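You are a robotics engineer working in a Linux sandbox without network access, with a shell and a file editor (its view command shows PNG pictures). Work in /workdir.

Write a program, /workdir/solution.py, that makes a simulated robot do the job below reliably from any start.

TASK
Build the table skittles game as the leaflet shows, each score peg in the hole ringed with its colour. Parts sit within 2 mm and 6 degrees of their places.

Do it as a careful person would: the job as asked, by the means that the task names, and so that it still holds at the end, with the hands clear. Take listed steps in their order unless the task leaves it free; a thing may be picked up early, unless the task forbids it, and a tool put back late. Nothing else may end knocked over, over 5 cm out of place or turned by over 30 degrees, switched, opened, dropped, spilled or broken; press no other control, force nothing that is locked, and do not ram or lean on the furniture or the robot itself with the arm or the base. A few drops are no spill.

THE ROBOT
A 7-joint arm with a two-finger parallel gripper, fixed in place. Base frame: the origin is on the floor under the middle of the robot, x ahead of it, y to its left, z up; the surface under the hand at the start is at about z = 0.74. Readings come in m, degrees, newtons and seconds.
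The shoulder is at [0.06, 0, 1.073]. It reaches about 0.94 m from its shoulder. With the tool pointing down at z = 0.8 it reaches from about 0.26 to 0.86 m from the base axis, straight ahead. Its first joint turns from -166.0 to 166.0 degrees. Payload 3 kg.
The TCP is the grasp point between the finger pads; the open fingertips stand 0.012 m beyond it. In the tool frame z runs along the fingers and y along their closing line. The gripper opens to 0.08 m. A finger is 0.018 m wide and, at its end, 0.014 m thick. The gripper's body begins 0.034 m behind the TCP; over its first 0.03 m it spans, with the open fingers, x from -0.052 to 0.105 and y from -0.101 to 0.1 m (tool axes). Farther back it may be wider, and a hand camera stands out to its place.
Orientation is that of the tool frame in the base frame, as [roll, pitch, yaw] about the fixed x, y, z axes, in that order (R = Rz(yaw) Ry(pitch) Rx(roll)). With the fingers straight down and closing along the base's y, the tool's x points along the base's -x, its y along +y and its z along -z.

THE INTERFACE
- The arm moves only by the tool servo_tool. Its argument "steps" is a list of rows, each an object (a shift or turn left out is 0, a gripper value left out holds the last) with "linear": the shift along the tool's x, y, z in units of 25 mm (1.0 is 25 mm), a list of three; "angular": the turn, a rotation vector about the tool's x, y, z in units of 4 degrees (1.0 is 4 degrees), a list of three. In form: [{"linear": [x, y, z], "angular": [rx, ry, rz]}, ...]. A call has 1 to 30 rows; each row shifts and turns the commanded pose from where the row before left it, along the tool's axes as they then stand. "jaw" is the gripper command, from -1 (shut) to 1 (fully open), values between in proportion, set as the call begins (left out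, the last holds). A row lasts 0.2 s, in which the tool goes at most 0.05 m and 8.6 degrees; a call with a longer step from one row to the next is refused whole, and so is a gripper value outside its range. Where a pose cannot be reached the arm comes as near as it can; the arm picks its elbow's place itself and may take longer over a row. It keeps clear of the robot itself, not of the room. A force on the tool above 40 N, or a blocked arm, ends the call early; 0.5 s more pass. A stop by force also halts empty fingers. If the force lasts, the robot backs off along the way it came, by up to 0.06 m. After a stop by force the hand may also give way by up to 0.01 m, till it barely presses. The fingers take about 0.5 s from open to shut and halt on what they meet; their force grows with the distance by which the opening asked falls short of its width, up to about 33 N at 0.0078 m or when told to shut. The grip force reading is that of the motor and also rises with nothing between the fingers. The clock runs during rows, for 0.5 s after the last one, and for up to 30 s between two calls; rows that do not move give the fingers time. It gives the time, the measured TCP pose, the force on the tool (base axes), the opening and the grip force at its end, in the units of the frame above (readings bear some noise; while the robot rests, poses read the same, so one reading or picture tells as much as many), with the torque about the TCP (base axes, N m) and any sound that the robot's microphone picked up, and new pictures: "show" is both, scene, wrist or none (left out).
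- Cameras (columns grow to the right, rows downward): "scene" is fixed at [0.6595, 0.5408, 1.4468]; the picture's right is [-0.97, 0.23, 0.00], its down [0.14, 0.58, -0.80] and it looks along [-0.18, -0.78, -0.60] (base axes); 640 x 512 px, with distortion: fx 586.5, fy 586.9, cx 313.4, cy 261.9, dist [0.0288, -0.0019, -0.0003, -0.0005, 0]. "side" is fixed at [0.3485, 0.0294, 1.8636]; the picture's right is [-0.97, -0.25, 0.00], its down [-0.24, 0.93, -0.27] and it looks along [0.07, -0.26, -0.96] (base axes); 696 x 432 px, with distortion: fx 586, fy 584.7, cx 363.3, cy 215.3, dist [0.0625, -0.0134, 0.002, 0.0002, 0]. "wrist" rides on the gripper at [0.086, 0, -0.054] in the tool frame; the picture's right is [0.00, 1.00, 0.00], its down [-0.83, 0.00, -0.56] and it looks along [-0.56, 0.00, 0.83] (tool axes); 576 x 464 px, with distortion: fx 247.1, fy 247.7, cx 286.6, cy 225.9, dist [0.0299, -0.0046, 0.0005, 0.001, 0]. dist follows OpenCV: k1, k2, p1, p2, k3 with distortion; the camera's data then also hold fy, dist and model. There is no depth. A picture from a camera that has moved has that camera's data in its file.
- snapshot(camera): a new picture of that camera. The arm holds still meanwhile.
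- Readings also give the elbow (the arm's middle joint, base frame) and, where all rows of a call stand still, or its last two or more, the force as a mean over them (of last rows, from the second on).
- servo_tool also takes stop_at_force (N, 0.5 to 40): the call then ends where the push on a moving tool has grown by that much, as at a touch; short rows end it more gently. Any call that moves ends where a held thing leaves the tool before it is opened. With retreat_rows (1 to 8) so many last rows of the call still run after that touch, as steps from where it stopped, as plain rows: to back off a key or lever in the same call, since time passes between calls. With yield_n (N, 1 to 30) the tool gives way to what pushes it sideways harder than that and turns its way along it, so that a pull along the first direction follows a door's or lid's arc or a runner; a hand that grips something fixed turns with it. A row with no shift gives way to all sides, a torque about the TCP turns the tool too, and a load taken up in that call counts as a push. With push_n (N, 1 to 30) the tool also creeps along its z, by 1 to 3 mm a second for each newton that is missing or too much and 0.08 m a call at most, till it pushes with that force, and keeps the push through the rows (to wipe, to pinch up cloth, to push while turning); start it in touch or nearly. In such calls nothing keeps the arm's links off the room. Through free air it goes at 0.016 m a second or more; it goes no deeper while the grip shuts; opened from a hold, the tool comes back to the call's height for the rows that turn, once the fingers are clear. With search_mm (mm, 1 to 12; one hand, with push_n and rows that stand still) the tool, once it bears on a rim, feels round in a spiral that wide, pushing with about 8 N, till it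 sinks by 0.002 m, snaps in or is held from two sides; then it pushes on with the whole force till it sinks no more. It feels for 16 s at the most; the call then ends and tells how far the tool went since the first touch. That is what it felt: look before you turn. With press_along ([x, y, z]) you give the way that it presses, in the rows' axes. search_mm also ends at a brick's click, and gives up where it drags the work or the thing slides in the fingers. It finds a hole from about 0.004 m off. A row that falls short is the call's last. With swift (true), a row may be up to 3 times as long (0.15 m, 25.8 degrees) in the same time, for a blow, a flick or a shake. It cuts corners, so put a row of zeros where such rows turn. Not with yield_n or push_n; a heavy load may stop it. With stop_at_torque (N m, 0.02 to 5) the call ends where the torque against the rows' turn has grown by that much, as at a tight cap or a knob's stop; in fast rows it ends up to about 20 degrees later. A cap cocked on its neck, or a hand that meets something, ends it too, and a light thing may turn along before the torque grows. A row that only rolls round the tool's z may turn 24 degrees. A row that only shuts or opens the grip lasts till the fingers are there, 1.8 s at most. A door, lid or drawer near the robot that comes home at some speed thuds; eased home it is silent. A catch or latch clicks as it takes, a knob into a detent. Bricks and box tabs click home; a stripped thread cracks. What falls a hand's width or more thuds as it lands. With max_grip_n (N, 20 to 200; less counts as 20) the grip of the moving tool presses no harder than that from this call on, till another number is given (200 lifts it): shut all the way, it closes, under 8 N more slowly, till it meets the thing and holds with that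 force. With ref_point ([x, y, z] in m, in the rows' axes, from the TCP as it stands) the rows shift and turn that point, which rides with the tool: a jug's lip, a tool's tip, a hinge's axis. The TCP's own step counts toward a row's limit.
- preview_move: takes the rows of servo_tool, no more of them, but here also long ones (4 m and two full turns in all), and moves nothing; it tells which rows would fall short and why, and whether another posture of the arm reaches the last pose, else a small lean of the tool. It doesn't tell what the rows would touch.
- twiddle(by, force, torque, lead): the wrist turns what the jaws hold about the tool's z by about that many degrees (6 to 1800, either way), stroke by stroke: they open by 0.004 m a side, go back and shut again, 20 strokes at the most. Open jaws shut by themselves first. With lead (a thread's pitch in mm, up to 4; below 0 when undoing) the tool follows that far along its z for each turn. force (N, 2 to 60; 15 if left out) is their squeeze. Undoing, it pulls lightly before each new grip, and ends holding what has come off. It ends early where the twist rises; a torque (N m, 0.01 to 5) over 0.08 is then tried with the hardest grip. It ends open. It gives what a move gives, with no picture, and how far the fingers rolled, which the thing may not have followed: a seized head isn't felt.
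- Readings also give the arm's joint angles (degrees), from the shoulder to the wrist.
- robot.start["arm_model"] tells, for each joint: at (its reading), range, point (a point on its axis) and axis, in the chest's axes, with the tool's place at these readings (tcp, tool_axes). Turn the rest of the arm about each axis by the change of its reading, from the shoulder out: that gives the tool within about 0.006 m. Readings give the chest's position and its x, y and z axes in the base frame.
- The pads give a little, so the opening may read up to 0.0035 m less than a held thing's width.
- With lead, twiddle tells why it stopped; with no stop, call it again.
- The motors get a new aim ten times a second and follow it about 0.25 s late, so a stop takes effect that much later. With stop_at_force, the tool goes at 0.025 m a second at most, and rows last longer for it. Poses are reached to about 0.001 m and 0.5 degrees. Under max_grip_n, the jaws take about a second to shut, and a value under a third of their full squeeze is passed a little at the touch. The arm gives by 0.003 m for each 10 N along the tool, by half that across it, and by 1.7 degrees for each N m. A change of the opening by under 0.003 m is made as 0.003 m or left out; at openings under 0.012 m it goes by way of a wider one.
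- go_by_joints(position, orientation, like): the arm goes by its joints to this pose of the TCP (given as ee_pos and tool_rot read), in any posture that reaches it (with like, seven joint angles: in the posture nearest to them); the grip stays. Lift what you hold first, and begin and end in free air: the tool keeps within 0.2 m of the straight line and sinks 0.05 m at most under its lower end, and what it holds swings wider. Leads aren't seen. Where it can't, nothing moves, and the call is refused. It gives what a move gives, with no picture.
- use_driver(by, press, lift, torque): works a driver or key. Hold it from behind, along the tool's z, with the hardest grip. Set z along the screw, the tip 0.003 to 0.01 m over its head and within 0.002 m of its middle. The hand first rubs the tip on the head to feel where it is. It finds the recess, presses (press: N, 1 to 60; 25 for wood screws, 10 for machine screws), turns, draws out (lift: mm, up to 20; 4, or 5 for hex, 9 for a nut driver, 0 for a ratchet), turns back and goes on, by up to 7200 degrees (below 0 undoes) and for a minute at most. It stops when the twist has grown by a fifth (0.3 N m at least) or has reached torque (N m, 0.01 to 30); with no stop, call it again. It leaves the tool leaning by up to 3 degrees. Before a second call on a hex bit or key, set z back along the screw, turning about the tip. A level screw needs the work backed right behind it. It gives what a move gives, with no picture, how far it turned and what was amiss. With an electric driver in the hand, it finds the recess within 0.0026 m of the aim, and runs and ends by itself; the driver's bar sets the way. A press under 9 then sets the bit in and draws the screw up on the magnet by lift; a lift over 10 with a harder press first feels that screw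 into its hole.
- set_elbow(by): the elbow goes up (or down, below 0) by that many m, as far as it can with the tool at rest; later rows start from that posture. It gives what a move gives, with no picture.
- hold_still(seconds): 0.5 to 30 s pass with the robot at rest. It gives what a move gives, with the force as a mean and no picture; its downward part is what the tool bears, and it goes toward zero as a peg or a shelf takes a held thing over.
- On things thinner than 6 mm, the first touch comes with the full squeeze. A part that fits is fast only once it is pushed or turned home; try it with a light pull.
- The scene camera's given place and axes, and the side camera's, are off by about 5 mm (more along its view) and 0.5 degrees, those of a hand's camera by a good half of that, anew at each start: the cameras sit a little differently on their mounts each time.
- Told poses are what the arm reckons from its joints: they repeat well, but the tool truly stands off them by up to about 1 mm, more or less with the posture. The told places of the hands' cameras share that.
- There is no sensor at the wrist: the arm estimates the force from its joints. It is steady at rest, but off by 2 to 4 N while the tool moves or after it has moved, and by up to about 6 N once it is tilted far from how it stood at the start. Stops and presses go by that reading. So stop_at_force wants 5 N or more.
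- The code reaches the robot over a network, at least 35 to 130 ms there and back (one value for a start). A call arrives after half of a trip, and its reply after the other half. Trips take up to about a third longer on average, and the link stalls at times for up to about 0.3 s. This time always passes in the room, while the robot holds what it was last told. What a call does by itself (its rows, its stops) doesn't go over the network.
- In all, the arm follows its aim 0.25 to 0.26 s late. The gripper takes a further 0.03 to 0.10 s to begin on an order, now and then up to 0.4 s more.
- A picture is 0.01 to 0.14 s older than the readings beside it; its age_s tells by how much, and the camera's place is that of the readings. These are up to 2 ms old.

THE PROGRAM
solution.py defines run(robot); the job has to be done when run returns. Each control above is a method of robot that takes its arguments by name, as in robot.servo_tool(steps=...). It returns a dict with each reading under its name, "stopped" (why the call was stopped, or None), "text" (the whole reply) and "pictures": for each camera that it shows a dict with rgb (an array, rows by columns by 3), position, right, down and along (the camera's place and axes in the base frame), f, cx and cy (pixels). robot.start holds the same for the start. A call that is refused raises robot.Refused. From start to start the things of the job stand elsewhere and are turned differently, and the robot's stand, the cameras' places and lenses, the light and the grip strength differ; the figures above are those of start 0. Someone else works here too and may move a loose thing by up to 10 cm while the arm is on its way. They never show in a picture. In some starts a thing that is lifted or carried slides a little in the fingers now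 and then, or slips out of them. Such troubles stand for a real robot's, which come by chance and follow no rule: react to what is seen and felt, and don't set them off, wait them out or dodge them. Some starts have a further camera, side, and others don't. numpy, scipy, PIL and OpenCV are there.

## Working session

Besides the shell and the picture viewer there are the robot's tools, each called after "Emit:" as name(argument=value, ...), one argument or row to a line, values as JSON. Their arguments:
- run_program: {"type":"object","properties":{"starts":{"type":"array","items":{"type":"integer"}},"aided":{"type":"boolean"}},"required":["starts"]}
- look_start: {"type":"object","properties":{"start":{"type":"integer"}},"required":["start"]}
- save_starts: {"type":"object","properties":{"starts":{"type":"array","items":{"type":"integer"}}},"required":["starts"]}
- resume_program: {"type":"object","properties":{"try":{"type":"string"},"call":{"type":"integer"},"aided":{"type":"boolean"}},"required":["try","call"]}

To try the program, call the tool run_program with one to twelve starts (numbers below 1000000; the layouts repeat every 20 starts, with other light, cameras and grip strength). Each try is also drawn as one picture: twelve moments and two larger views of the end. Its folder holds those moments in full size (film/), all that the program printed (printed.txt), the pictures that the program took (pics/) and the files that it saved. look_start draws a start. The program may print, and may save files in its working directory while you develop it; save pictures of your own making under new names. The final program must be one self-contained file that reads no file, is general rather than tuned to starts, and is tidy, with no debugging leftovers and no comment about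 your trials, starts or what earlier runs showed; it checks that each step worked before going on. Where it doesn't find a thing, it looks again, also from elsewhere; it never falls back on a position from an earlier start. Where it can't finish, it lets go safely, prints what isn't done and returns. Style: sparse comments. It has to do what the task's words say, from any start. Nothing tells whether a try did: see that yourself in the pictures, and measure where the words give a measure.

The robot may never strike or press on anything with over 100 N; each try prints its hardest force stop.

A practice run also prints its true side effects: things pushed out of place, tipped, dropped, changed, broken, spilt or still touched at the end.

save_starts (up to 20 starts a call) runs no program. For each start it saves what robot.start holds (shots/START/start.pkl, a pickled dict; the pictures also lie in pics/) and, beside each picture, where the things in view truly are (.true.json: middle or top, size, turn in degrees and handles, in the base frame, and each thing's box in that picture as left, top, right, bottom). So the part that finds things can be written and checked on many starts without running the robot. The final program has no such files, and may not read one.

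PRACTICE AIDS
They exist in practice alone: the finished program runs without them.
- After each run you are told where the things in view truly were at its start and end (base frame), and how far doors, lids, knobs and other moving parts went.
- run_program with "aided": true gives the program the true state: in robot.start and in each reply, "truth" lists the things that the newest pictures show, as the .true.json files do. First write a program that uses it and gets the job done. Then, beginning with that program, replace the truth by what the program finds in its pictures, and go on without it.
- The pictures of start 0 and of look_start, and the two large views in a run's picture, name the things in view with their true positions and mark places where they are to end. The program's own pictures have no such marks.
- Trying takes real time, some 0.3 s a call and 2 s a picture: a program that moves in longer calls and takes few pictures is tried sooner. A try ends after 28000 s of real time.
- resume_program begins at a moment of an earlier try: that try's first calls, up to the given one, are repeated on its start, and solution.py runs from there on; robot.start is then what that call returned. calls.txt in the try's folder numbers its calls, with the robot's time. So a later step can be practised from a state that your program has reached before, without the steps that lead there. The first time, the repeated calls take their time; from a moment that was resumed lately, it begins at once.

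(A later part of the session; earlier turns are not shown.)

```bash
cd /workdir; cat dev/src/c_view.py
```

```text
# ---------------------------------------------------------------- pictures

# Light, hue and warmth of each material as against the mat, from shade to full light.
COLOURS = {
    "mat": [(-1.5, 0.01, 0.02), (0.3, 0, -0.01)],
    "table": [(-0.3, 0.1, 0.33), (0.3, 0.08, 0.22), (0.55, 0.062, 0.14), (1, 0.052, 0.11)],
    "paper": [(0.3, 0.01, 0.07), (1, 0.01, 0.06)],
    "board": [(-0.4, -0.04, 0.46), (0.45, -0.03, 0.3), (0.65, -0.015, 0.22), (1, -0.01, 0.19)],
    "beech": [(-0.5, 0.01, 0.66), (0.4, -0.01, 0.46), (0.8, -0.01, 0.32)],
    "post": [(-2.4, 0.3, 0.84), (-1.1, 0.17, 0.77), (-0.1, 0.15, 0.53), (0.15, 0.15, 0.48)],
    "rail": [(-0.95, 0.2, 0.97), (-0.45, 0.16, 0.92), (0.2, 0.1, 0.71), (0.65, 0.06, 0.56)],
    "ivory": [(-0.7, 0.025, 0.48), (-0.4, 0.015, 0.39), (0.3, 0.01, 0.31), (0.6, 0.01, 0.2), (1, 0.015, 0.15)],
    "king": [(-1.7, 0.8, 1.52), (-0.8, 0.62, 1.45), (-0.2, 0.56, 1.17), (0.25, 0.46, 0.88)],
    "red": [(-2.1, 1, 1.15), (-1.6, 1.3, 1.5), (-1.2, 1.32, 1.75), (-0.7, 1.24, 1.59), (0.2, 0.72, 0.78)],
    "blue": [(-2.1, 0.5, -0.65), (-1.6, 0.43, -1), (-1.1, 0.2, -1.15), (-0.35, 0.17, -1.12), (0.25, 0.11, -0.82)],
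    "green": [(-1.2, -0.74, -0.23), (0.3, -0.45, -0.11)],
}
ALIKE = {("ivory", "board"): 0.1, ("ivory", "paper"): 0.3, ("beech", "board"): 0.5, ("paper", "mat"): 0}
TINTS = sorted({kind.tint for kind in KINDS.values()})


def told_camera(picture):
    axes = np.c_[picture["right"], picture["down"], picture["along"]]
    return pose(np.array(picture["position"]) * 1000, Rotation.from_matrix(axes).as_matrix())


def sample(image, uv, border=cv2.BORDER_REPLICATE, how=cv2.INTER_LINEAR):
    """The image's values at a 2-d array of pixel places."""
    uv = np.clip(uv, -3000, 3000).astype(np.float32)
    return cv2.remap(image, uv, None, how, borderMode=border)


class View:
    """A picture and where it was taken from."""

    def __init__(self, picture, camera, tool=None, width=0.0, lighting=None):
        self.lighting, self.colours, self.inverse = lighting, None, inv(camera)
        self.picture, self.camera, self.tool, self.width = picture, camera, tool, width
        self.rgb = np.asarray(picture["rgb"], np.float32) / 255
        self.free = np.zeros(self.rgb.shape[:2], np.uint8)
        self.free[3:-3, 3:-3] = 1
        if tool is not None:
            boxes = hand_boxes(width)[:7]
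            boxes[6, 0, 2] = -50
            for low, high in boxes:
                self.paint(self.free, apply(tool, corners(low - 0.7, high + 0.7)), 0)

    @property
    def eye(self):
        return self.camera[:3, 3]

    def corrected(self, frame, mount):
        """The same picture after corrections to the bench frame and the camera's mount."""
        return View(self.picture, inv(frame) @ self.camera @ mount, inv(frame) @ self.tool, self.width, self.lighting)

    def lens(self, q):
        """Pixel places of points given in the camera's frame."""
        p = self.picture
        k1, k2, p1, p2, k3 = map(float, p.get("dist", np.zeros(5)))
        depth = np.maximum(q[..., 2], 1)
        x, y = q[..., 0] / depth, q[..., 1] / depth
        r = np.minimum(x * x + y * y, 3)
        gain = 1 + r * (k1 + r * (k2 + r * k3))
        xy = np.clip(x * y, -3, 3)
        u = x * gain + 2 * p1 * xy + p2 * (r + 2 * np.minimum(x * x, 3))
        v = y * gain + 2 * p2 * xy + p1 * (r + 2 * np.minimum(y * y, 3))
        return np.stack([u * p["f"] + p["cx"], v * p.get("fy", p["f"]) + p["cy"]], -1)

    def pixels(self, points):
        camera = self.camera.astype(points.dtype) if points.dtype == np.float32 else self.camera
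        return self.lens((points - camera[:3, 3]) @ camera[:3, :3])

    def paint(self, image, points, value):
        """Fills the convex hull of the points' images."""
        uv = np.clip(self.pixels(points), -3000, 3000)
        hull = cv2.convexHull(np.round(uv * 8).astype(np.int32))
        cv2.fillConvexPoly(image, hull, value, shift=3)

    def at(self, image, uv):
        flat = np.reshape(uv, (-1, 1, 2))
        if not len(flat):
            return np.zeros(uv.shape[:-1] + image.shape[2:], image.dtype)
        how = cv2.INTER_NEAREST if image.dtype == np.uint8 else cv2.INTER_LINEAR
        values = sample(image, uv if uv.ndim == 3 else flat, cv2.BORDER_CONSTANT, how)
        return values.reshape(uv.shape[:-1] + image.shape[2:])

    def mat_colour(self):
        """The mat's colour in this picture, or None where too little of it shows."""
        x, y = np.meshgrid(np.arange(MAT[0][0] + 9, MAT[1][0], 9), np.arange(MAT[0][1] + 9, MAT[1][1], 9))
        points = np.stack([x, y, np.full_like(x, MAT_TOP)], -1).astype(float)
        uv = self.pixels(points)
        rgb = self.at(self.rgb, uv)[(self.at(self.free, uv) > 0) & ((abs(x) > 135) | (y < -110))]
        rgb = rgb[rgb[:, 0] < rgb[:, 1] * 1.1]
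        return np.median(rgb, 0) if len(rgb) > 60 else None

    def tones(self, grey):
        """Light, hue and warmth of each pixel as against the mat's usual colour."""
        mat = self.mat_colour()
        if mat is not None:
            grey = grey * np.clip(mat[1] / grey[1], 0.7, 1.4)
        r, g, b = cv2.split(np.log((cv2.GaussianBlur(self.rgb, (0, 0), 0.8) + 0.03) / np.float32(grey + 0.03)))
        return (r + g + b) / 3, r - 2 * g + b, r - b

    def likeness(self, tint):
        """For each pixel, how surely it shows this material (0 to 255)."""
        if self.colours is None:
            grey, cast = self.lighting
            light, hue, warmth = self.tones(grey)
            hue, warmth = (v - float(c) * ramp(light, -0.4, 0.4) for v, c in zip((hue, warmth), cast))
            step = np.clip((light + 3) * 50, 0, 255).astype(np.uint8)
            level = np.arange(256) / 50 - 3
            blown = ramp(np.maximum(self.rgb[..., 0], self.rgb[..., 2]), 0.95, 1) * 0.06
            match = {}
            for name, knots in COLOURS.items():
                lights, hues, warmths = np.array(knots).T
                h, w = np.interp(level, lights, hues), np.interp(level, lights, warmths)
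                beyond = (level - np.clip(level, lights[0], lights[-1])) / 0.15
                loose = 0.018 + 0.1 * abs(h) + 0.02 * abs(w) + 0.03 * np.maximum(-level - 0.5, 0)
                h, w, beyond, loose, wide = (cv2.LUT(step, np.float32(v)) for v in
                                             (h, w, beyond, loose, 0.05 + 0.08 * abs(w)))
                miss = ((hue - h) / (loose + blown)) ** 2 + ((warmth - w) / (wide + blown * 2)) ** 2
                match[name] = cv2.pow(1 + (miss + beyond ** 2) / 8, -5)
            self.colours = {}
            for name in [*TINTS, "paper", "green"]:
                rivals = [m * ALIKE.get((name, n), 1) for n, m in match.items() if n != name]
                share = match[name] / (match[name] + np.max(rivals, 0) + 0.003)
                self.colours[name] = (share * 255).astype(np.uint8)
            # The top is beech with a green band; the holder and the rack are beech too.
            wood, limit = self.colours["beech"], np.full_like(self.free, 255)
            band = np.minimum(self.colours.pop("green"), cv2.dilate(wood, np.ones((7, 7), np.uint8)))
            for low, high in [HOLDER, *RACK]:
                self.paint(limit, corners(np.subtract(low, 1.5), np.add(high, 1.5)), 100)
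            self.colours["beech"] = np.minimum(np.maximum(wood, band), limit)
        return self.colours[tint]

    def clear_of(self, place, others):
        """Where the picture is covered neither by the hand nor by things nearer than place."""
        free = self.free.copy()
        limit = norm(place - self.eye)
        for shape, T in others:
            middle = apply(T, shape.middle)
            if norm(middle - self.eye) < limit and (middle - self.eye) @ self.camera[:3, 2] > 20:
                for hull in shape.hulls:
                    self.paint(free, apply(T, hull), 0)
        return cv2.erode(free, np.ones((3, 3), np.uint8))


def read_lighting(views, board):
    """The mat's colour, and the cast in hue and warmth that the light gives to the board."""
    grey = np.median([c for c in map(View.mat_colour, views) if c is not None], 0)
    face = apply(board, BOARD.skin[BOARD.skin[:, 2] == BOARD_TOP] * [0.9, 0.9, 1])
    light, hue, warmth = np.vstack([
        view.at(np.dstack(view.tones(grey)), view.pixels(face))[view.at(view.free, view.pixels(face)) > 0]
        for view in views]).T
    lights, hues, warmths = np.array(COLOURS["board"]).T
    return grey, np.median([hue - np.interp(light, lights, hues), warmth - np.interp(light, lights, warmths)], 1)


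def edge_profiles(view, uv, normal, reach, polarity):
    """How strong an edge lies at each offset along the normals."""
    offsets = np.arange(-reach - 2, reach + 2.01, 0.25)
    along = normal[:, ::-1] * [1, -1]
    line = uv[:, None] + normal[:, None] * offsets[:, None]
    colour = sum(sample(view.rgb, line + along[:, None] * k, how=cv2.INTER_CUBIC)
                 for k in (-0.8, 0, 0.8)) / 3
    slope = ndimage.gaussian_filter1d(colour, 2.0, axis=1, order=1) * 4
    if polarity is None:
        strength = np.maximum(slope[..., 1], 0) * 1.7
    else:
        grey = slope.mean(-1, keepdims=True)
        strength = norm(grey + (slope - grey) * 2, axis=-1)
    return offsets, strength, line


def fit(shape, views, placed, sigma, reaches, masks=None, tint=None):
    """Fits a shape's edges to pictures.

    placed(x, view) is the shape's pose in the camera's frame; sigma is the prior spread of x.
    Returns x and, for each view, the share of edge points that found an edge and their number.
    """
    sigma = np.asarray(sigma, float)
    x = np.zeros(len(sigma))
    masks = masks or [view.free for view in views]
    for reach in reaches:
        slopes, strengths, owner = [], [], []
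        for k, (view, mask) in enumerate(zip(views, masks)):
            T = placed(x, view)
            points, across, rim = shape.outline(inv(T)[:3, 3])
            uv = view.lens(apply(T, points))
            keep = view.at(mask, uv) > 0
            if not keep.any():
                continue
            points, across, rim, uv = points[keep], across[keep], rim[keep], uv[keep]
            sight = points - inv(T)[:3, 3]
            along = view.lens(apply(T, points + 0.05 * unit(np.cross(sight, across)))) - uv
            normal = unit(along[:, ::-1] * [1, -1])
            outward = view.lens(apply(T, points + 0.05 * across)) - uv
            normal *= np.sign((normal * outward).sum(1) + 1e-12)[:, None]
            moved = [view.lens(apply(placed(x + d, view), points)) for d in np.eye(len(x)) * 0.01]
            slopes.append(np.stack([((m - uv) * normal).sum(1) * 100 for m in moved], 1))
            offsets, strength, line = edge_profiles(view, uv, normal, reach, tint)
            if tint is not None:
                like = view.at(view.likeness(tint), line) / 255
                inner, outer = np.roll(like, 6, 1), np.roll(like, -6, 1)
                gate = (0.15 + 0.85 * inner) * (1 - 0.6 * outer)
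                strength = strength * np.where(rim[:, None], gate, np.maximum(inner, outer) * 0.7 + 0.1)
            strengths.append(strength)
            owner.append(np.full(len(uv), k))
        if not slopes:
            return x, np.zeros(len(views)), np.zeros(len(views))
        J, S, owner = np.vstack(slopes), np.vstack(strengths), np.concatenate(owner)
        before, peak, after = S[:, 7:-9], S[:, 8:-8], S[:, 9:-7]
        where = offsets[8:-8] + 0.125 * np.clip(
            (before - after) / np.minimum(before - 2 * peak + after, -1e-9), -1, 1)
        worth = np.where((peak >= before) & (peak > after), peak / (peak + 0.04), 0)
        step, rows = np.zeros(len(x)), np.arange(len(J))
        for spread in reach * np.array([0.7, 0.5, 0.35, 0.25, 0.2]):
            miss = where - (J @ step)[:, None]
            vote = worth / (1 + (miss / spread) ** 2)
            best = vote.argmax(1)
            weight = vote[rows, best] * worth[rows, best] / (1 + (miss[rows, best] / spread) ** 2)
            weight = weight / (0.35 * max(reach, 1.5)) ** 2
            step = np.linalg.solve(J.T @ (J * weight[:, None]) + np.diag(sigma ** -2),
                                   J.T @ (weight * where[rows, best]) - x / sigma ** 2)
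        x = x + step
    met = (ramp(worth, 0.12, 0.35) * (abs(where - (J @ step)[:, None]) < 0.7)).max(1)
    count = np.bincount(owner, minlength=len(views))
    return x, np.bincount(owner, met, len(views)) / np.maximum(count, 1), count


def ground_map(view, centre, half, step, height):
    """The picture as seen from straight above, at this height."""
    ticks = np.arange(-half, half + step / 2, step)
    x, y = np.meshgrid(centre[0] + ticks, centre[1] + ticks)
    uv = view.pixels(np.stack([x, y, np.full_like(x, height)], -1))
    return sample(view.rgb, uv), view.at(view.free, uv)


def board_pattern(step, yaw):
    """Brightness and colourfulness of the board from above, turned by yaw."""
    fine = np.full((361, 361, 2), (0.3, 0), np.float32)
    fine[81:280, 56:305] = 0.85, 0
    for x, y in SOCKETS:
        fine[169 + y:192 + y, 169 + x:192 + x, 0] = 0.4
    for x, y in RINGED:
        cv2.circle(fine, (180 + x, 180 + y), 8, (0.35, 1), -1)
        for i in range(4):
            cv2.circle(fine, (180 + x + 13 * i, 180 + y), 3, (0.1, 0), -1)
    mask = np.zeros((361, 361, 1), np.float32)
    mask[63:298, 32:329] = 1
    half = int(185 / step)
    M = cv2.getRotationMatrix2D((180, 180), -yaw, 1 / step)
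    M[:, 2] += half - 180
    fine = np.dstack([cv2.GaussianBlur(fine, (0, 0), step * 0.6), mask])
    return cv2.warpAffine(fine, M, (2 * half + 1,) * 2)


def spot_board(view, centre, half, height, step):
    """The likeliest pose of the board within half of centre, and how well it matches."""
    rgb, free = ground_map(view, centre, half + 185, step, height)
    grey = rgb.mean(-1)
    grey = np.where(free > 0, grey, grey[free > 0].mean() if free.any() else 0).astype(np.float32)
    vivid = (rgb[..., 0] - rgb[..., 1:].max(-1)).clip(0) + (rgb[..., 2] - rgb[..., 0]).clip(0)
    vivid = (vivid - cv2.blur(vivid, (int(60 / step),) * 2)) * free

    def match(yaw):
        light, paint, mask = cv2.split(board_pattern(step, yaw))
        light = (light - (light * mask).sum() / mask.sum()) * mask
        mean, power, cross, rings = (cv2.matchTemplate(a, b, cv2.TM_CCORR) for a, b in (
            (grey, mask), (grey * grey, mask), (grey, light), (vivid, paint)))
        spread = np.sqrt(np.maximum(power - mean ** 2 / mask.sum(), mask.sum() * 0.01))
        score = cross / spread / norm(light) + np.clip(rings / paint.sum(), -0.2, 0.2)
        row, column = np.unravel_index(score.argmax(), score.shape)
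        return score[row, column], yaw, (np.array([column, row]) - (len(score) - 1) / 2) * step

    best = max(map(match, range(0, 360, 6)), key=lambda m: m[0])
    score, yaw, offset = max(map(match, best[1] + np.arange(-4, 5)), key=lambda m: m[0])
    return pose(np.r_[centre[:2] + offset, height - BOARD_TOP]) @ spin(Z, yaw), score



def read_rings(views):
    """The names of the pegs that belong in the two ringed holes."""
    redness = []
    for hole in RINGED:
        ring = np.array([np.r_[hole, BOARD_TOP] + bearing(t) * 6 for t in range(0, 360, 20)])
        red, _, blue = np.vstack([view.at(view.rgb, view.pixels(ring)) for view in views]).T
        redness.append((red - blue).mean())
    return ["blue peg", "red peg"] if redness[0] < redness[1] else ["red peg", "blue peg"]
```

```bash
cd /workdir; cat dev/src/d_parts.py dev/src/e_arm.py
```

```text
# ---------------------------------------------------------------- finding the parts

class Part:
    def __init__(self, name, T):
        self.name, self.pose = name, T
        _, self.shape, self.tint, self.rests = KINDS[name]
        self.quality = 0.0
        self.seat = None  # the number of its seat, once it is there
        self.inspected = False  # whether it has been seen from close by where it now is
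        self.doubts = 0  # how often a picture from above has not shown it there
        self.failed = []  # tool poses from which it could not be taken

    @property
    def middle(self):
        return apply(self.pose, self.shape.middle)

    @property
    def skin(self):
        return apply(self.pose, self.shape.skin)

    @property
    def tilt(self):
        """How far it is tipped from standing as it does in the game."""
        return min(angle((self.pose @ S)[:3, 2], Z) for S in self.shape.symmetries[:4])

    @property
    def is_tricky(self):
        """Whether pictures from afar tell too little to take it by."""
        return self.name == "post" or self.tilt > 0.5 or self.quality < 0.45

    def gap(self, other):
        return cKDTree(self.skin).query(other.skin)[0].min()

    def apart(self, T):
        """How far its surface would move on going to the pose T."""
        points = self.shape.middle * [[0], [2]] if self.shape.round else self.shape.hulls[0]
        return min(norm(apply(T @ S, points) - apply(self.pose, points), axis=1).max()
                   for S in self.shape.symmetries[:4])

    def overlaps(self, other):
        core = (self.shape.skin - self.shape.middle) * 0.8 + self.shape.middle
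        inside = other.shape.depth(apply(inv(other.pose) @ self.pose, core)) > 0
        return inside.mean() > 0.1 or norm(self.middle - other.middle) < 8

    def masks(self, views, others):
        return [v.clear_of(self.middle, [(p.shape, p.pose) for p in others if p is not self])
                for v in views]

    def cover(self, view, mask):
        """How much of the part's place shows its colour, and how much of that place is in view."""
        core = self.shape.skin[::3]
        core = core - unit((core - self.shape.middle) * [1, 1, 0.5]) * 2
        uv = view.pixels(apply(self.pose, core))
        seen = view.at(mask, uv) > 0
        return view.at(view.likeness(self.tint), uv)[seen].sum() / 255 / max(seen.sum(), 1), seen.mean()

    def covers(self, views, others):
        """The cover in each view that has most of the part's place in sight."""
        return [cover for cover, seen in map(self.cover, views, self.masks(views, others)) if seen > 0.6]

    def is_there(self, views, others):
        """Whether the views show the part at its pose."""
        found = Part(self.name, self.pose)
        found.refit(views, (2, 2, 1, 2, 2, 2), (4, 3, 2, 1.5), [p for p in others if p is not self])
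        NOTE.append("%s(%.1f q%.2f m%.2f)" % (self.name[:2], self.apart(found.pose), found.quality, found.met))  # DEV
        return found.met > 0.2 and self.apart(found.pose) < 4

    def best_views(self, views, count):
        """Near views that show the part from differing sides."""
        views = [v for v in views if (v.at(v.free, v.pixels(self.skin[::7])) > 0).mean() > 0.6]
        worth = np.array([1 / norm(v.eye - self.middle) for v in views])
        rays = np.array([unit(v.eye - self.middle) for v in views])
        chosen = []
        for _ in range(min(count, len(views))):
            k = worth.argmax()
            chosen.append(views[k])
            worth *= 0.5 + 0.5 * ramp(norm(rays - rays[k], axis=1), 0, 0.6)
            worth[k] = 0
        return chosen

    def refit(self, views, sigma, reaches, others=(), axes=None):
        """Fits the pose to the views; sigma is the prior spread along and about the axes."""
        T, masks = self.pose, self.masks(views, others)
        axes = pose(self.middle) if axes is None else axes
        free, back = np.flatnonzero(sigma), inv(axes) @ T

        def moved(x):
            return axes @ motion(np.bincount(free, x, 6)) @ back

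        x, met, count = fit(self.shape, views, lambda x, v: v.inverse @ moved(x),
                            np.array(sigma)[free], reaches, masks, self.tint)
        self.pose = moved(x)
        cover = np.array([self.cover(v, m)[0] for v, m in zip(views, masks)])
        self.quality = (met * cover) @ count / max(count.sum(), 40)
        self.met = met @ count / max(count.sum(), 1)  # DEV
        return self.quality

    def converge(self, views, others, board):
        """Fits a roughly known pose, starting afresh from poses nearby while the fit is poor."""
        views, first = self.best_views(views, 5), self.pose
        middle = self.middle
        starts = [(0, 0, 0), (0, 0, 30), (0, 0, -30)] + [(*bearing(t)[:2] * 7, 0) for t in range(0, 360, 60)]
        best = -1, first
        for k, (dx, dy, yaw) in enumerate(starts):
            turn = spin(Z, yaw * 20 / np.ptp(self.shape.skin[:, 0]) if self.tint == "rail" else yaw)
            lift = ground(middle + [dx, dy, 0], board) - ground(middle, board)
            self.pose = shift(dx, dy, lift) @ about(middle, turn) @ first
            self.refit(views, (5, 5, 2.5, 4, 4, 5), (5, 3, 2), others)
            best = max(best, (self.quality, self.pose), key=lambda b: b[0])
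            if best[0] > 0.55 or (k == 2 and best[0] < 0.12):
                break
        self.quality, self.pose = best

    def refine(self, views, others):
        if self.name == "post":
            self.sure = self.find_grooves(views, others)
        self.refit(views, (3, 3, 2, 4, 4, 4), (3, 2, 1.5), others)
        self.settle()

    def settle(self, slack=2.0):
        """Puts the part exactly into the resting pose that it is near, if there is one."""
        if self.shape.round:
            facing = spin(Z, heading(self.pose[:3, 2]) + 90)
            self.pose = pose(self.pose[:3, 3]) @ facing @ spin(X, self.tilt)
            turn = facing @ spin(X, min(self.rests, key=lambda t: abs(t - self.tilt)))
        else:
            up = max(np.vstack([self.pose[:3, :3].T, -self.pose[:3, :3].T]), key=lambda a: a[2])
            turn = swing(up, Z) @ pose((0, 0, 0), self.pose[:3, :3])
        T = resting(self.shape, *self.middle[:2], 0, turn)
        lift = self.middle[2] - apply(T, self.shape.middle)[2]
        if self.apart(shift(z=lift) @ T) < slack:
            level = min((0, MAT_TOP, BOARD_TOP), key=lambda z: abs(z - lift))
            self.pose = shift(z=level if abs(level - lift) < slack else lift) @ T

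    def find_grooves(self, views, others=()):
        """Turns a post's pose to put its grooves where they show. Returns how sure that is."""
        contrast, weight = np.zeros((2, len(GROOVE_PROBES)))
        for view, mask in zip(views, self.masks(views, others)):
            light = np.log(view.rgb[..., :2].mean(-1) + 0.03)
            for k, (points, normal) in enumerate(GROOVE_PROBES):
                points = apply(self.pose, points)
                facing = unit(view.eye - points[0, 0]) @ self.pose[:3, :3] @ normal
                uv = view.pixels(points)
                if facing > 0.25 and view.at(mask, uv).all():
                    mouth, *beside = np.median(view.at(light, uv), axis=1)
                    w = (facing * 250 / norm(view.eye - self.middle)) ** 2
                    contrast[k] += w * min(abs(mouth - np.array(beside)).min(), 0.5)
                    weight[k] += w
        sign = (contrast - 0.2 * weight) / np.maximum(weight, 0.6)
        scores = [sign @ [POST.depth(apply(inv(T), points[0, 0] - normal)) < 0
                          for points, normal in GROOVE_PROBES] for T in POST_TURNS]
        self.pose = self.pose @ POST_TURNS[np.argmax(scores)]
        return np.diff(np.sort(scores))[-1]


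POST_TURNS = [about(POST.middle, spin(X, flip) @ spin(Z, yaw))
              for flip in (0, 180) for yaw in (0, 90, 180, 270)]


def groove_probes():
    """Places on a post where a groove may open, each with two places beside it and its normal."""
    patches = [([(11, 0, z) for z in (3, 4.5, 6)], X), ([(11, 0, z) for z in (42, 43.5, 45)], X),
               ([(11, 0, z) for z in (18, 24, 30)], X),
               ([(x, 0, 48) for x in (7.5, 8, 8.5)], Z), ([(x, 0, 0) for x in (7.5, 8, 8.5)], -Z)]
    return [(apply(T, np.array(line) + Y * np.array([0, -7.6, 7.6])[:, None, None]), T[:3, :3] @ normal)
            for T in POST_TURNS[:4] for line, normal in patches]


GROOVE_PROBES = groove_probes()


def spot_leaflet(views):
    """The pose of the leaflet's sheet from its lower edge, or None if it is not near the mat."""
    total, weight = 0, 0
    x, y = np.meshgrid(np.arange(-450, 450, 3.0), np.arange(128, 420, 3.0))
    for view in views:
        uv = view.pixels(np.stack([x, y, np.full_like(x, 3)], -1))
        total = total + view.at(view.likeness("paper") * view.free, uv) / 255
        weight = weight + view.at(view.free, uv)
    paper = np.float32(total / np.maximum(weight, 1))
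    grid = np.stack([*np.meshgrid(*[np.arange(-240, 241, 3.0)] * 2), np.zeros((161, 161))], -1)
    best = 0.15, None
    for yaw in range(-30, 31):
        u, v, _ = np.moveaxis(apply(spin(Z, -yaw), grid), -1, 0)
        inside = (abs(u) < LEAFLET[1][0]) & (v > 0) & (v < 15)
        beside = (abs(u) < LEAFLET[1][0] + 25) & (abs(v) < 15) & ~inside
        score = cv2.filter2D(paper, -1, np.float32(inside / inside.sum() - beside / beside.sum()),
                             borderType=cv2.BORDER_CONSTANT)
        k = np.unravel_index(score.argmax(), score.shape)
        if score[k] > best[0]:
            best = score[k], shift(x[k], y[k]) @ spin(Z, yaw) @ LEAFLET_LEAN
    spot_leaflet.score = best[0]  # DEV
    return best[1]


def evidence(views, points):
    """For each material, how well all views agree on it at each height over a grid of points."""
    total = np.zeros((len(LAYERS), *points.shape[:2], 8), np.float32)
    for view in views:
        planes = [view.likeness(tint) * view.free for tint in TINTS] + [view.free * 255]
        planes = np.dstack(planes[:4]), np.dstack(planes[4:])
        for k, z in enumerate(LAYERS):
            layer = np.float32(points + Z * z)
            uv = view.pixels(layer)
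            nearness = 1 / (((layer - np.float32(view.eye)) ** 2).sum(-1, keepdims=True) / 9e4 + 0.5)
            for half, image in enumerate(planes):
                total[k, ..., 4 * half:4 * half + 4] += sample(image, uv, cv2.BORDER_CONSTANT) * nearness
    share = ramp(total[..., :7] / (total[..., 7:] + 10), 0.3, 0.85) * ramp(total[..., 7:], 100, 300)
    return {tint: np.ascontiguousarray(share[..., k]) for k, tint in enumerate(TINTS)}


GRID, LAYER = 3.0, 4.5
LAYERS = np.arange(LAYER / 2, 104, LAYER)


def likely_poses(shape, tilt, points, level, volume):
    """Where a shape resting at this tilt best fills the evidence, with none of it beside."""
    length = np.ptp(shape.skin, axis=0).max()
    half = int(length / 2 / GRID + 4)
    ticks = np.arange(-half, half + 1) * GRID
    grid = np.stack(np.meshgrid(LAYERS[:16], ticks, ticks, indexing="ij")[::-1], -1)
    areas = []
    for base in np.unique(level):
        layers = volume[int(base / LAYER):]
        filled = np.nonzero((level == base) & (layers.max(0) > 0.3))
        if len(filled[0]):
            areas.append((base, layers, tuple(slice(max(v.min() - half, 0), v.max() + half + 1) for v in filled)))
    best, yaws = np.zeros((2, *level.shape), np.float32)
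    span = (360 if tilt else 1) if shape.round else 90 if shape is POST and not tilt else 180
    for yaw in np.arange(0, span, 4 if length > 100 else 15):
        depth = shape.depth(apply(inv(resting(shape, 0, 0, 0, spin(Z, yaw) @ spin(X, tilt))), grid))
        inside = depth > 0.5
        beside = (depth < -3.5) & (depth > -9) & inside.any((1, 2))[:, None, None]
        kernel = np.float32(inside / inside.sum() - beside / beside.sum())
        for base, layers, box in areas:
            score = sum(cv2.filter2D(layer[box], -1, k, borderType=cv2.BORDER_CONSTANT)
                        for layer, k in zip(layers, kernel) if k.any()) * (level[box] == base)
            yaws[box][score > best[box]] = yaw
            best[box] = np.maximum(best[box], score)
    peaks = sorted(zip(*np.nonzero((best == ndimage.maximum_filter(best, 7)) & (best > 0.15))),
                   key=lambda p: -best[p])
    return [resting(shape, *points[p][:2], level[p], spin(Z, yaws[p]) @ spin(X, tilt)) for p in peaks]


def detect(views, wanted, low, high, bench, known):
    """Finds up to the wanted number of each kind between low and high, apart from those known."""
    x, y = np.meshgrid(np.arange(low[0], high[0], GRID), np.arange(low[1], high[1], GRID))
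    points = np.stack([x, y, np.zeros_like(x)], -1)
    volumes, level = evidence(views, points), ground(points, bench.board)
    room = np.all([box_distance(points, *box) > 3 for box in SIDE_BOARDS], axis=0)
    if bench.leaflet is not None:
        room &= box_distance(apply(inv(bench.leaflet), points), (-215, -5, -20), (215, 400, 400)) > 0
    found = list(known)
    for name, count in wanted.items():
        _, shape, tint, rests = KINDS[name]
        choice = []
        for tilt in rests:
            parts = [Part(name, T) for T in likely_poses(shape, tilt, points, level, volumes[tint] * room)]
            choice += [p for p in parts if not any(map(p.overlaps, found))][:count + 3]
        for part in choice:
            part.converge(views, found, bench.board)
        for part in sorted(choice, key=lambda p: -p.quality):
            if count and part.quality > 0.15 and not any(map(part.overlaps, found)):
                found.append(part)
                count -= 1
        detect.log = getattr(detect, "log", [])[-200:] + choice  # DEV
    for part in found[len(known):]:
        part.refine(part.best_views(views, 7), found)
    return found[len(known):]


# ---------------------------------------------------------------- the arm

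DOWN = np.diag([-1.0, 1, -1, 1])


def hand_pose(place, yaw, lean=(0, 0, 0)):
    """The tool pointing down with its camera looking along the heading yaw, then leant over."""
    return motion(np.r_[place, lean]) @ spin(Z, yaw) @ DOWN


def lean_and_yaw(T):
    lean = swing(-Z, T[:3, 2])
    return twist(lean)[3:], heading(-(inv(lean) @ T)[:3, 0])


class Chain:
    """The arm's kinematics in the base frame, for many postures at once."""

    def __init__(self, start):
        model = start["arm_model"]
        chest = pose(np.array(start["chest position"]) * 1000, np.array(start["chest axes"]).T)
        self.zero = np.array(model["at"])
        self.low, self.high = np.array(model["range"], float).T + [[5, 5, 5, 23, 5, 6, 14], [-5] * 6 + [-14]]
        self.points = apply(chest, np.array(model["point"]) * 1000)
        self.axes = unit(np.array(model["axis"]) @ chest[:3, :3].T)
        self.tool = chest @ pose(np.array(model["tcp"]) * 1000, np.array(model["tool_axes"]).T)
        self.cross = np.array([np.cross(np.eye(3), a) for a in self.axes])
        self.shoulder = self.points[0]

    def forward(self, q):
        """Tool axes, tool place, and each joint's axis and point."""
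        R, p = np.tile(np.eye(3), (len(q), 1, 1)), np.zeros((len(q), 3))
        axes, points = [], []
        for t, a, o, K in zip(np.radians(q - self.zero).T, self.axes, self.points, self.cross):
            axes.append(R @ a)
            points.append(R @ o + p)
            t = t[:, None, None]
            R = R @ (np.eye(3) + np.sin(t) * K + (1 - np.cos(t)) * (K @ K))
            p = points[-1] - R @ o
        return R @ self.tool[:3, :3], R @ self.tool[:3, 3] + p, np.stack(axes, 1), np.stack(points, 1)

    def natural(self, T):
        turn = heading(T[:3, 3] - 200 * T[:3, 2] - self.shoulder)
        middle = (self.low[6] + self.high[6]) / 2
        return np.array([turn, 25, 0, 110, 0, 45, middle + wrap(turn - lean_and_yaw(T)[1] - middle)])

    def solve(self, poses):
        """Postures for these poses with the elbow up, and whether they reach them."""
        q = np.array([self.natural(T) for T in poses])
        for i in range(24):
            q = np.clip(q, self.low, self.high)
            R, p, axes, points = self.forward(q)
            error = np.c_[(poses[:, :3, 3] - p) / 400,
                          Rotation.from_matrix(poses[:, :3, :3] @ R.transpose(0, 2, 1)).as_rotvec()]
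            J = np.concatenate([np.cross(axes, p[:, None] - points) / 400, axes], 2)
            J[:, 2] = 0
            solver = J @ inv(J.transpose(0, 2, 1) @ J + np.eye(6) * 2e-4)
            dq = np.degrees(solver @ error[..., None])[..., 0]
            q = q + dq / np.maximum(abs(dq).max(1, keepdims=True) / 20, 1)
        return q, (norm(error[:, :3], axis=1) < 1 / 400) & (norm(error[:, 3:], axis=1) < 0.006)


class Arm:
    """Moves the tool to poses in the bench frame and takes pictures."""

    def __init__(self, robot):
        self.robot, self.chain = robot, Chain(robot.start)
        self.frame = np.eye(4)
        self.read(robot.start)
        self.aim = self.reached
        self.mount = inv(self.reached) @ told_camera(robot.start["pictures"]["wrist"])
        self.lighting = None

    def read(self, reply):
        self.reply, self.seen = reply, None
        self.calls = getattr(self, "calls", -1) + 1  # DEV
        turn = Rotation.from_euler("xyz", reply["tool_rot"], degrees=True)
        self.reached = pose(np.array(reply["ee_pos"]) * 1000, turn.as_matrix())
        self.joints = np.array(reply["joint angles"])
        self.width = reply["width"] * 1000

    @property
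    def tool(self):
        return inv(self.frame) @ self.reached

    @property
    def goal(self):
        return inv(self.frame) @ self.aim

    @property  # DEV
    def force(self):  # DEV
        return np.array(self.reply.get("mean force", self.reply["wrist_force"])) @ self.frame[:3, :3]  # DEV
  # DEV
    @property
    def shoulder(self):
        return apply(inv(self.frame), self.chain.shoulder)

    def solve(self, poses):
        return self.chain.solve(self.frame @ np.array(poses))

    def follow(self, path, opening=None, look=False, rest=1, **options):
        """Runs through the poses, one row each. Returns why the arm stopped early, if it did."""
        path = [self.frame @ T for T in path]
        path += [path[-1] if path else self.aim] * rest
        if opening is not None:
            options["jaw"] = float(np.clip(opening / 40 - 1, -1, 1))
        while path:
            leg, path = [self.aim] + path[:30], path[30:]
            steps = [twist(inv(A) @ B) for A, B in zip(leg, leg[1:])]
            rows = [{"linear": (s[:3] / 25).tolist(), "angular": (s[3:] / 4).tolist()} for s in steps]
            self.read(self.robot.servo_tool(steps=rows, show="wrist" if look and not path else "none", **options))
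            self.aim, stopped = leg[-1], self.reply["stopped"]
            if stopped: NOTE.append("[%s]" % stopped[:60] if "force" not in stopped[:60] else "")  # DEV
            if stopped or "push_n" in options:
                self.aim = self.reached
                if "row's line" in (stopped or ""):
                    way = [blend(A, B, s) for A, B in zip(leg, leg[1:]) for s in np.linspace(0, 1, 21)]
                    self.aim = min(way, key=lambda T: norm(twist(inv(T) @ self.reached)))
                return stopped
        return None

    def line(self, A, B, step=40.0, yaw_turn=None):
        """Poses from A to B, at most step apart."""
        (lean_a, yaw_a), (lean_b, yaw_b) = lean_and_yaw(A), lean_and_yaw(B)
        turn = wrap(yaw_b - yaw_a) if yaw_turn is None else yaw_turn
        count = int(max(norm(B[:3, 3] - A[:3, 3]) / step, (abs(turn) + norm(lean_b - lean_a)) / 8)) + 1
        return [hand_pose(A[:3, 3] + (B[:3, 3] - A[:3, 3]) * s, yaw_a + turn * s,
                          lean_a + (lean_b - lean_a) * s) for s in np.arange(1, count + 1) / count]

    def move(self, T, step=40.0, **options):
        return self.follow(self.line(self.goal, T, step), **options)

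    def crossing(self, T, clear):
        """The lowest way across to above T that is clear, turning the way that the wrist allows."""
        A, B = self.goal, T.copy()
        q, now = self.solve([shift(z=max(160 - T[2, 3], 0)) @ T])[0][0], self.joints
        likely = (q[0] + q[2] - q[6]) - (now[0] + now[2] - now[6])
        turn = likely + wrap(lean_and_yaw(B)[1] - lean_and_yaw(A)[1] - likely)
        nearest = min(340, *(norm((P[:3, 3] - self.shoulder)[:2]) for P in (A, B)))
        for height in range(100, 400, 10):
            A[2, 3], B[2, 3] = max(A[2, 3], height), max(B[2, 3], height)
            path = [A] + self.line(A, B, 35, turn)
            for P in path[1:-1]:
                out = (P[:3, 3] - self.shoulder) * [1, 1, 0]
                P[:3, 3] += unit(out) * max(nearest - norm(out), 0)
            if clear(path):
                break
        return path

    def travel(self, T, clear, opening=None, look=False, above=0):
        """Goes up, across and down to T, or stays at least this far above T if above is given."""
        T = shift(z=above) @ T
        path = self.crossing(T, clear)
        stopped = None
        if path[0][2, 3] > self.goal[2, 3] + 1:
            stopped = self.move(path[0], 25, rest=0)
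        stopped = stopped or self.follow(path[1:], opening, rest=0)
        posture = self.solve([path[-1]])[0][0]
        if not stopped and abs(self.joints - posture).max() > 22:
            self.take_posture(posture)
        if above:
            T = next((P for P in (shift(z=h) @ T for h in range(0, 300, 5)) if clear([P])), path[-1])
        stopped = stopped or self.move(T, 30, look=look, rest=2)
        if not stopped and not self.near(T):
            NOTE.append("RESYNC%s" % twist(inv(T) @ self.tool).round(1))  # DEV
            self.aim = self.reached
            stopped = self.move(T, 10, look=look, rest=2)
        if stopped or not self.near(T):
            print("   TRAVEL", stopped, twist(inv(T) @ self.tool), self.joints, posture)  # DEV
            raise Trouble(stopped or "the arm did not get where it was sent")

    def take_posture(self, joints):
        """Brings the elbow back up; it wanders as the tool is moved about."""
        turn = Rotation.from_matrix(self.aim[:3, :3]).as_euler("xyz", degrees=True)
        before = self.joints  # DEV
        try:
            self.read(self.robot.go_by_joints(position=(self.aim[:3, 3] / 1000).tolist(),
                                              orientation=turn.tolist(), like=joints.tolist()))
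        except self.robot.Refused:
            print("   REFUSED")  # DEV
            self.read(self.robot.set_elbow(by=0.2))
        if abs(before - joints).max() > 70: print("   posture", before.round(), joints.round(), self.joints.round())  # DEV

    def near(self, T):
        miss = twist(inv(T) @ self.tool)
        return norm(miss[:3]) < 2.5 and norm(miss[3:]) < 1.5

    def view(self):
        """The hand camera's picture from the present pose."""
        if "wrist" not in self.reply["pictures"]:
            self.follow([], look=True)
        if self.seen is None:
            log_view(self)  # DEV
            self.seen = View(self.reply["pictures"]["wrist"], self.tool @ self.mount, self.tool, self.width, self.lighting)
        return self.seen

    def sight(self, target, yaw, tilt, distance):
        """The tool pose from which the camera looks at target along this heading and tilt."""
        along = bearing(yaw) * np.sin(np.radians(tilt)) - Z * np.cos(np.radians(tilt))
        down = np.cross(along, bearing(yaw + 90))
        return frame_of(target - along * distance, along, down) @ inv(self.mount)

    def outward(self, place):
        return heading(place - self.shoulder)
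```

```bash
cd /workdir; cat dev/src/f_plan.py
```

```text
# ---------------------------------------------------------------- planning

# A grip is the tool's pose in the part's frame. A stance is where the tool takes or leaves a part.
Grip = namedtuple("Grip", "pose width pitch cost")
Stance = namedtuple("Stance", "cost part_pose tool opening")
Move = namedtuple("Move", "cost part grip start targets seat")


def hand_gap(points, opening):
    """How far points, given in the tool frame, are from the hand."""
    boxes = hand_boxes(opening)
    x, y, z = abs(points[:, 0]), abs(points[:, 1]), points[:, 2]
    groups = ((x < 21) & (y < opening / 2 + 37) & (z > -44) & (z < 22), boxes[:6]), \
             ((x < 118) & (y < 112) & (z < -24), boxes[6:])
    return min(box_distance(points[near, None], b[:, 0], b[:, 1]).min(initial=10) for near, b in groups)


def hand_points(opening):
    return np.vstack([box_edges(low, high, 30) for low, high in hand_boxes(opening)])


def with_shadow(points):
    """The points and what lies below them, which a hand coming straight down cannot reach."""
    points = np.vstack([points] + [points[k::2] - Z * d for k, d in enumerate((9, 20))])
    return points[points[:, 2] > 0]


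def list_grips(name):
    """The ways to hold a kind of part. At pitch 0 the hand is straight above it as it stands."""
    shape = KINDS[name].shape
    pitches = (0, 12, 25, 35, 45, 55, 65, 78, 90, 112, 135)
    # Each way gives a point, the closing line, the width, the approach at pitch 0, the side to
    # which the hand tips, how far the pads may sit toward that side, and a cost.
    if name.endswith("rail"):
        along = [(0, 0), (25, 1.5), (shape.high[0] - 35, 2), (shape.high[0] - 16, 2.5)]
        ways = [((x, 0, z), Y, 8, -Z, X, [0], cost + abs(z - 21) / 7) for x, cost in along for z in (21, 15)]
        ways += [((x, y, 14), Z, 28, -Y, X, [0], cost + y / 2) for x, cost in along for y in (8.7, 10.5, 11.8, 13)]
    elif name == "post":
        ways = [((0, 0, z), np.cross(side, Z), 22, -Z, side, (0, 3, 5.5), abs(z - 36) / 8)
                for z in (36, 44, 26) for side in (X, Y, -X, -Y)]
    else:
        head = 0.905 * shape.height - 1.9
        places = {TOP: [(45, 10, 0), (50, 10, 1.5), (41, 10, 1.5)], PEG: [(46, 12, 0), (52.5, 12, 1), (32, 12, 3)]}
        places = places.get(shape, [(head, 15, 0), (0.33 * shape.height, 20, 4)])
        ways = [((0, 0, z), X, width, -Z, Y, (0, 3, 5.5, 8, 9.5), cost) for z, width, cost in places]
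    grips = []
    for (point, closing, width, down, side, offsets, cost), pitch in itertools.product(ways, pitches):
        approach = down * np.cos(np.radians(pitch)) - side * np.sin(np.radians(pitch))
        for offset, sign in itertools.product(offsets if pitch > 30 else [0], (1, -1)):
            G = frame_of(point + side * offset, approach, closing * sign)
            known = any(np.allclose(G, grip.pose) for grip in grips if grip.pitch == 0)
            if not known and hand_gap(apply(inv(G), shape.skin), width + 6) > 2.4:
                grips.append(Grip(G, width, pitch, cost + offset / 3))
    return grips


GRIPS = {name: list_grips(name) for name in KINDS}


def next_rests(part):
    """Ways to set a part down, with their costs: nearer to standing, or else as it lies now."""
    if part.name.endswith("rail"):
        on_end, flat, on_edge = [spin(Y, 90)], [spin(X, 90)], [np.eye(4)]
        return [[(10, on_edge)], [(10, on_end), (22, flat)], [(22, on_edge)]][abs(part.pose[2, :3]).argmax()]
    lying = [spin(X, part.rests[1]) @ spin(Z, t) for t in ((0,) if part.shape.round else (0, 90, 180, 270))]
    if part.shape in (PEG, TOP):
        return [(22, lying)]
    return [(10 if part.tilt > 30 else 22, [np.eye(4)]), (10 if part.tilt > 130 else 28, lying)]


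class Bench:
    """What stands where."""

    def __init__(self):
        self.board, self.leaflet, self.seats, self.parts = np.eye(4), None, [], []

    def leaflet_box(self):
        if self.leaflet is None:
            return shift(-50, 150) @ LEAFLET_LEAN, np.array([-300, 0, 0]), np.array([300, 150, 305])
        return self.leaflet, np.subtract(LEAFLET[0], 8), np.add(LEAFLET[1], 8)

    def fixtures(self):
        return [(np.eye(4), *box) for box in (HOLDER, *RACK, *SIDE_BOARDS, CLOTH)] + [
            (self.board, BOARD.low, BOARD.high), self.leaflet_box()]

    def loose(self):
        return [part for part in self.parts if part.seat is None]

    def missing(self):
        """How many parts of each kind have no known place."""
        return Counter({name: kind.count for name, kind in KINDS.items()}) - Counter(p.name for p in self.parts)

    def seat_pose(self, seat):
        return self.board @ self.seats[seat].pose

    def move_board(self, T):
        self.board = T
        for part in self.parts:
            if part.seat is not None:
                part.pose = self.seat_pose(part.seat)

    def on_board(self, part):
        return over(apply(inv(self.board), part.skin), BOARD.low, BOARD.high).any()

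    def air_is_clear(self, poses, held=None, hold=None):
        """Whether the hand, with what it holds, passes over all parts and by the leaflet."""
        points = hand_points(80)
        if held:
            points = np.vstack([points, apply(hold, held.shape.skin[::5])])
        points = np.vstack([apply(T, points) for T in poses])
        top = max([75] + [p.skin[:, 2].max() for p in self.parts if p is not held])
        T, low, high = self.leaflet_box()
        return points[:, 2].min() > top + 14 and box_distance(apply(inv(T), points), low, high).min() > 8


class Planner:
    """Finds how to move one part with the others where they are. The hand comes and goes straight down and up."""

    def __init__(self, arm, bench, part):
        self.arm, self.bench, self.part = arm, bench, part
        self.boxes = [(inv(T), low, high) for T, low, high in bench.fixtures()]
        others = [p for p in bench.parts if p is not part]
        self.things = np.vstack([with_shadow(p.skin) for p in others] + [
            apply(T, box_edges(low, high, 4)) for T, low, high in bench.fixtures()])
        self.points = np.vstack([self.things, box_edges(MAT[0], np.subtract(MAT[1], Z * 1.5), 4)])
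        self.tree = cKDTree(self.things)
        self.loose = np.vstack([np.zeros((0, 3))] + [with_shadow(p.skin) for p in others if p.seat is None])

    def is_covered(self, T):
        """Whether another loose part lies in or over the part at this pose."""
        return (self.part.shape.depth(apply(inv(T), self.loose)) > 1.5).any()

    def reach_costs(self, tools, width):
        """How awkward each tool pose is for the arm; infinite if out of reach or in the table."""
        costs = np.full(len(tools), np.inf)
        lean = np.degrees(np.arccos(np.clip(-tools[:, 2, 2], -1, 1)))
        keep = np.flatnonzero((lean < 62) & (abs(tools[:, 2, 1]) < 0.22))
        outline = np.vstack([corners(*box) for box in hand_boxes(width + 10)])
        points = outline @ tools[keep, :3, :3].transpose(0, 2, 1) + tools[keep, None, :3, 3]
        keep = keep[(points[..., 2] - over(points, *MAT) * MAT_TOP).min(1) > 0.6]
        if not len(keep):
            return costs
        raised, chain = tools[keep], self.arm.chain
        raised[:, 2, 3] = np.maximum(raised[:, 2, 3] + 50, 160)
        q, reached = self.arm.solve(np.vstack([tools[keep], raised]))
        strain = (ramp(np.maximum(chain.low - q, q - chain.high), -15, 0) ** 2).sum(1) * 1.5
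        strain = np.where(reached, strain, np.inf).reshape(2, -1).sum(0)
        _, _, axes, joints = chain.forward(q[:len(keep)])
        forearm = np.stack([joints[:, 5] + (joints[:, 3] - joints[:, 5]) * along + axes[:, 5] * aside
                            for along in (0, 0.25) for aside in (-70, 0, 70)], 1)
        forearm = apply(inv(self.arm.frame), forearm)
        room = np.minimum(self.tree.query(forearm, distance_upper_bound=100)[0], forearm[..., 2] - MAT_TOP)
        room = np.minimum(room, box_distance(apply(self.boxes[-1][0], forearm), *self.boxes[-1][1:])).min(1)
        costs[keep] = np.where(room > 62, strain + 4 * ramp(-room, -90, -62) + 1.5 * (lean[keep] / 30) ** 2, np.inf)
        return costs

    def stance(self, cost, part_pose, tool, width):
        """The stance with the opening that leaves the fingers most room, or None if there is too little."""
        points = self.points[(abs(self.points[:, :2] - tool[:2, 3]) < 230).all(1)]
        points = apply(inv(tool), np.vstack([points, with_shadow(apply(part_pose, self.part.shape.skin))]))
        best = 1.5, None
        for margin in (7, 4.5, 3):
            if margin > best[0]:
                opening = width + 2 * margin
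                hand = apply(tool, np.vstack([corners(*box) for box in hand_boxes(opening)]))
                gaps = [box_distance(apply(T, hand), low, high).min() for T, low, high in self.boxes]
                gaps[-2] += 1
                best = max(best, (min(hand_gap(points, opening), margin, *gaps), opening), key=lambda b: b[0])
        gap, opening = best
        return opening and Stance(cost + 12 / (gap - 0.8) - 1.9, part_pose, tool, opening)

    def stances(self, options, bound):
        """Yields the stances for (cost, part pose, tool pose, width) options while they may be under bound()."""
        costs = self.reach_costs(np.array([o[2] for o in options]), options[0][3]) + [o[0] for o in options]
        for k in np.argsort(costs):
            if costs[k] >= bound():
                return
            stance = self.stance(costs[k], *options[k][1:])
            if stance and stance.cost < bound():
                yield k, stance

    def leave(self, hold, width, targets):
        """The best stance for leaving the part, held so, at one of the (cost, pose) targets."""
        options = [(cost, T @ S, T @ S @ inv(hold), width) for cost, T in targets for S in self.part.shape.symmetries]
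        best = Stance(np.inf, None, None, None)
        for _, best in self.stances(options, lambda: best.cost):
            pass
        return best

    def transfer(self, targets, pitch):
        """The cheapest move of the part to one of the targets with a grip up to this pitch, or None."""
        part, best, ends = self.part, Move(np.inf, None, None, None, None, None), {}
        targets = [(cost, T) for cost, T in targets if not self.is_covered(T)]
        if not targets or self.is_covered(part.pose):
            return None
        ways = [(n, part.pose @ S) for n, grip in enumerate(GRIPS[part.name]) if grip.pitch <= pitch
                for S in part.shape.symmetries]
        options = []
        for n, T in ways:
            grip = GRIPS[part.name][n]
            tool = T @ grip.pose
            tried = sum(norm(tool[:3, :3] - F[:3, :3]) < 0.6 for F in part.failed)
            options.append((grip.cost + 8 * tried, T, tool, grip.width))
        least = min(cost for cost, _ in targets)
        for k, start in self.stances(options, lambda: best.cost - least - 1):
            n = ways[k][0]
            grip = GRIPS[part.name][n]
            if n not in ends:
                ends[n] = self.leave(inv(grip.pose), grip.width, targets)
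            if start.cost + ends[n].cost < best.cost:
                best = Move(start.cost + ends[n].cost, part, grip, start, targets, None)
                self.end = ends[n]  # DEV
        return best if best.part else None

    def regrip_cost(self, T):
        """How hard it is to take the part up again from the pose T and bring it nearer to standing."""
        tilt = Part(self.part.name, T).tilt
        low, high = (0, 0) if tilt < 10 else (0, 25) if tilt < 60 else (35, 55)
        options = [(grip.cost, T @ S, T @ S @ grip.pose, grip.width) for grip in GRIPS[self.part.name]
                   if low <= grip.pitch <= high for S in self.part.shape.symmetries[::1 + self.part.shape.round]]
        return next(self.stances(options, lambda: 25), (0, Stance(25, None, None, None)))[1].cost

    def free_places(self, turns):
        """Roomy places within easy reach to set the part down turned so, as (cost, pose)."""
        shape, low = self.part.shape, np.array([-600, -260])
        free = np.ones((600, 300), np.uint8)
        cells = ((self.things[self.things[:, 2] < 130, :2] - low) / 2).astype(int)
        free[tuple(np.clip(cells, 0, (599, 299)).T)] = 0
        room = ndimage.distance_transform_edt(free) * 2
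        x, y = np.meshgrid(np.arange(-460, 461, 20), np.arange(-170, 131, 15))
        places = np.c_[x.ravel(), y.ravel(), np.zeros(x.size)]
        places = places[~over(apply(inv(self.bench.board), places), BOARD.low, BOARD.high)]
        effort = abs(norm((places - self.arm.shoulder)[:, :2], axis=1) - 540) / 60
        effort += norm(places - self.part.middle, axis=1) / 250 + 3 * ramp(-places[:, 1], 110, 170)
        targets = []
        for turn in turns:
            plain = shape.round and turn[2, 2] > 0.99
            for yaw in range(0, 1 if plain else 180 if self.part.name.endswith("rail") else 360, 30):
                T = resting(shape, 0, 0, 0, spin(Z, yaw) @ turn)
                skin = apply(T, shape.skin[::7])
                cells = ((places[:, None, :2] + skin[:, :2] - low) / 2).astype(int)
                gap = room[tuple(np.clip(cells, 0, (599, 299)).transpose(2, 0, 1))].min(1)
                footing = places[:, None] + (skin + unit(skin * [1, 1, 0]) * 8)
                on_mat = over(footing, *MAT)
                costs = effort + 150 / np.maximum(gap - 8, 1) + 1.5 * ~on_mat[:, 0]
                costs[(gap < 14) | (on_mat.any(1) != on_mat.all(1)) | (footing[..., 1].min(1) < -205)] = np.inf
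                for _ in range(12 if plain else 5 // len(turns) + 1):
                    k = costs.argmin()
                    if costs[k] < 30:
                        target = pose(places[k] + Z * MAT_TOP * on_mat[k, 0]) @ T
                        targets.append((costs[k] + self.regrip_cost(target), target))
                    costs[norm(places - places[k], axis=1) < 70] = np.inf
        return targets


def best_move(arm, bench, parts, seat):
    """The cheapest move of one of these parts, to the seat if it fits there or else to a free place."""
    ways = []
    for part in parts:
        planner = Planner(arm, bench, part)
        ways += [(extra, planner, turns, None, 180) for extra, turns in next_rests(part)]
        if part.name == seat.name:
            steep = 8 if part.shape in (PEG, TOP) else 25
            ways += [(extra, planner, None, seat, pitch) for extra, pitch in ((0, 0), (4, 25), (steep, 90))]
        if part.shape is PEG and part.tilt > 30:
            # A peg cannot stand on the mat, but it can in the top's hole while it is taken anew.
            ways.append((10, planner, None, Seat(part.name, shift(*TOP_HOLE, 17), 10), 90))
    best, least = None, np.inf
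    for extra, planner, turns, goal, pitch in sorted(ways, key=lambda way: way[0]):
        if extra >= least:
            break
        move = planner.transfer([(0, bench.board @ goal.pose)] if goal else planner.free_places(turns), pitch)
        if move and extra + move.cost < least:
            best, least = move._replace(seat=goal), extra + move.cost
            best_move.end = planner.end  # DEV
    return best
```

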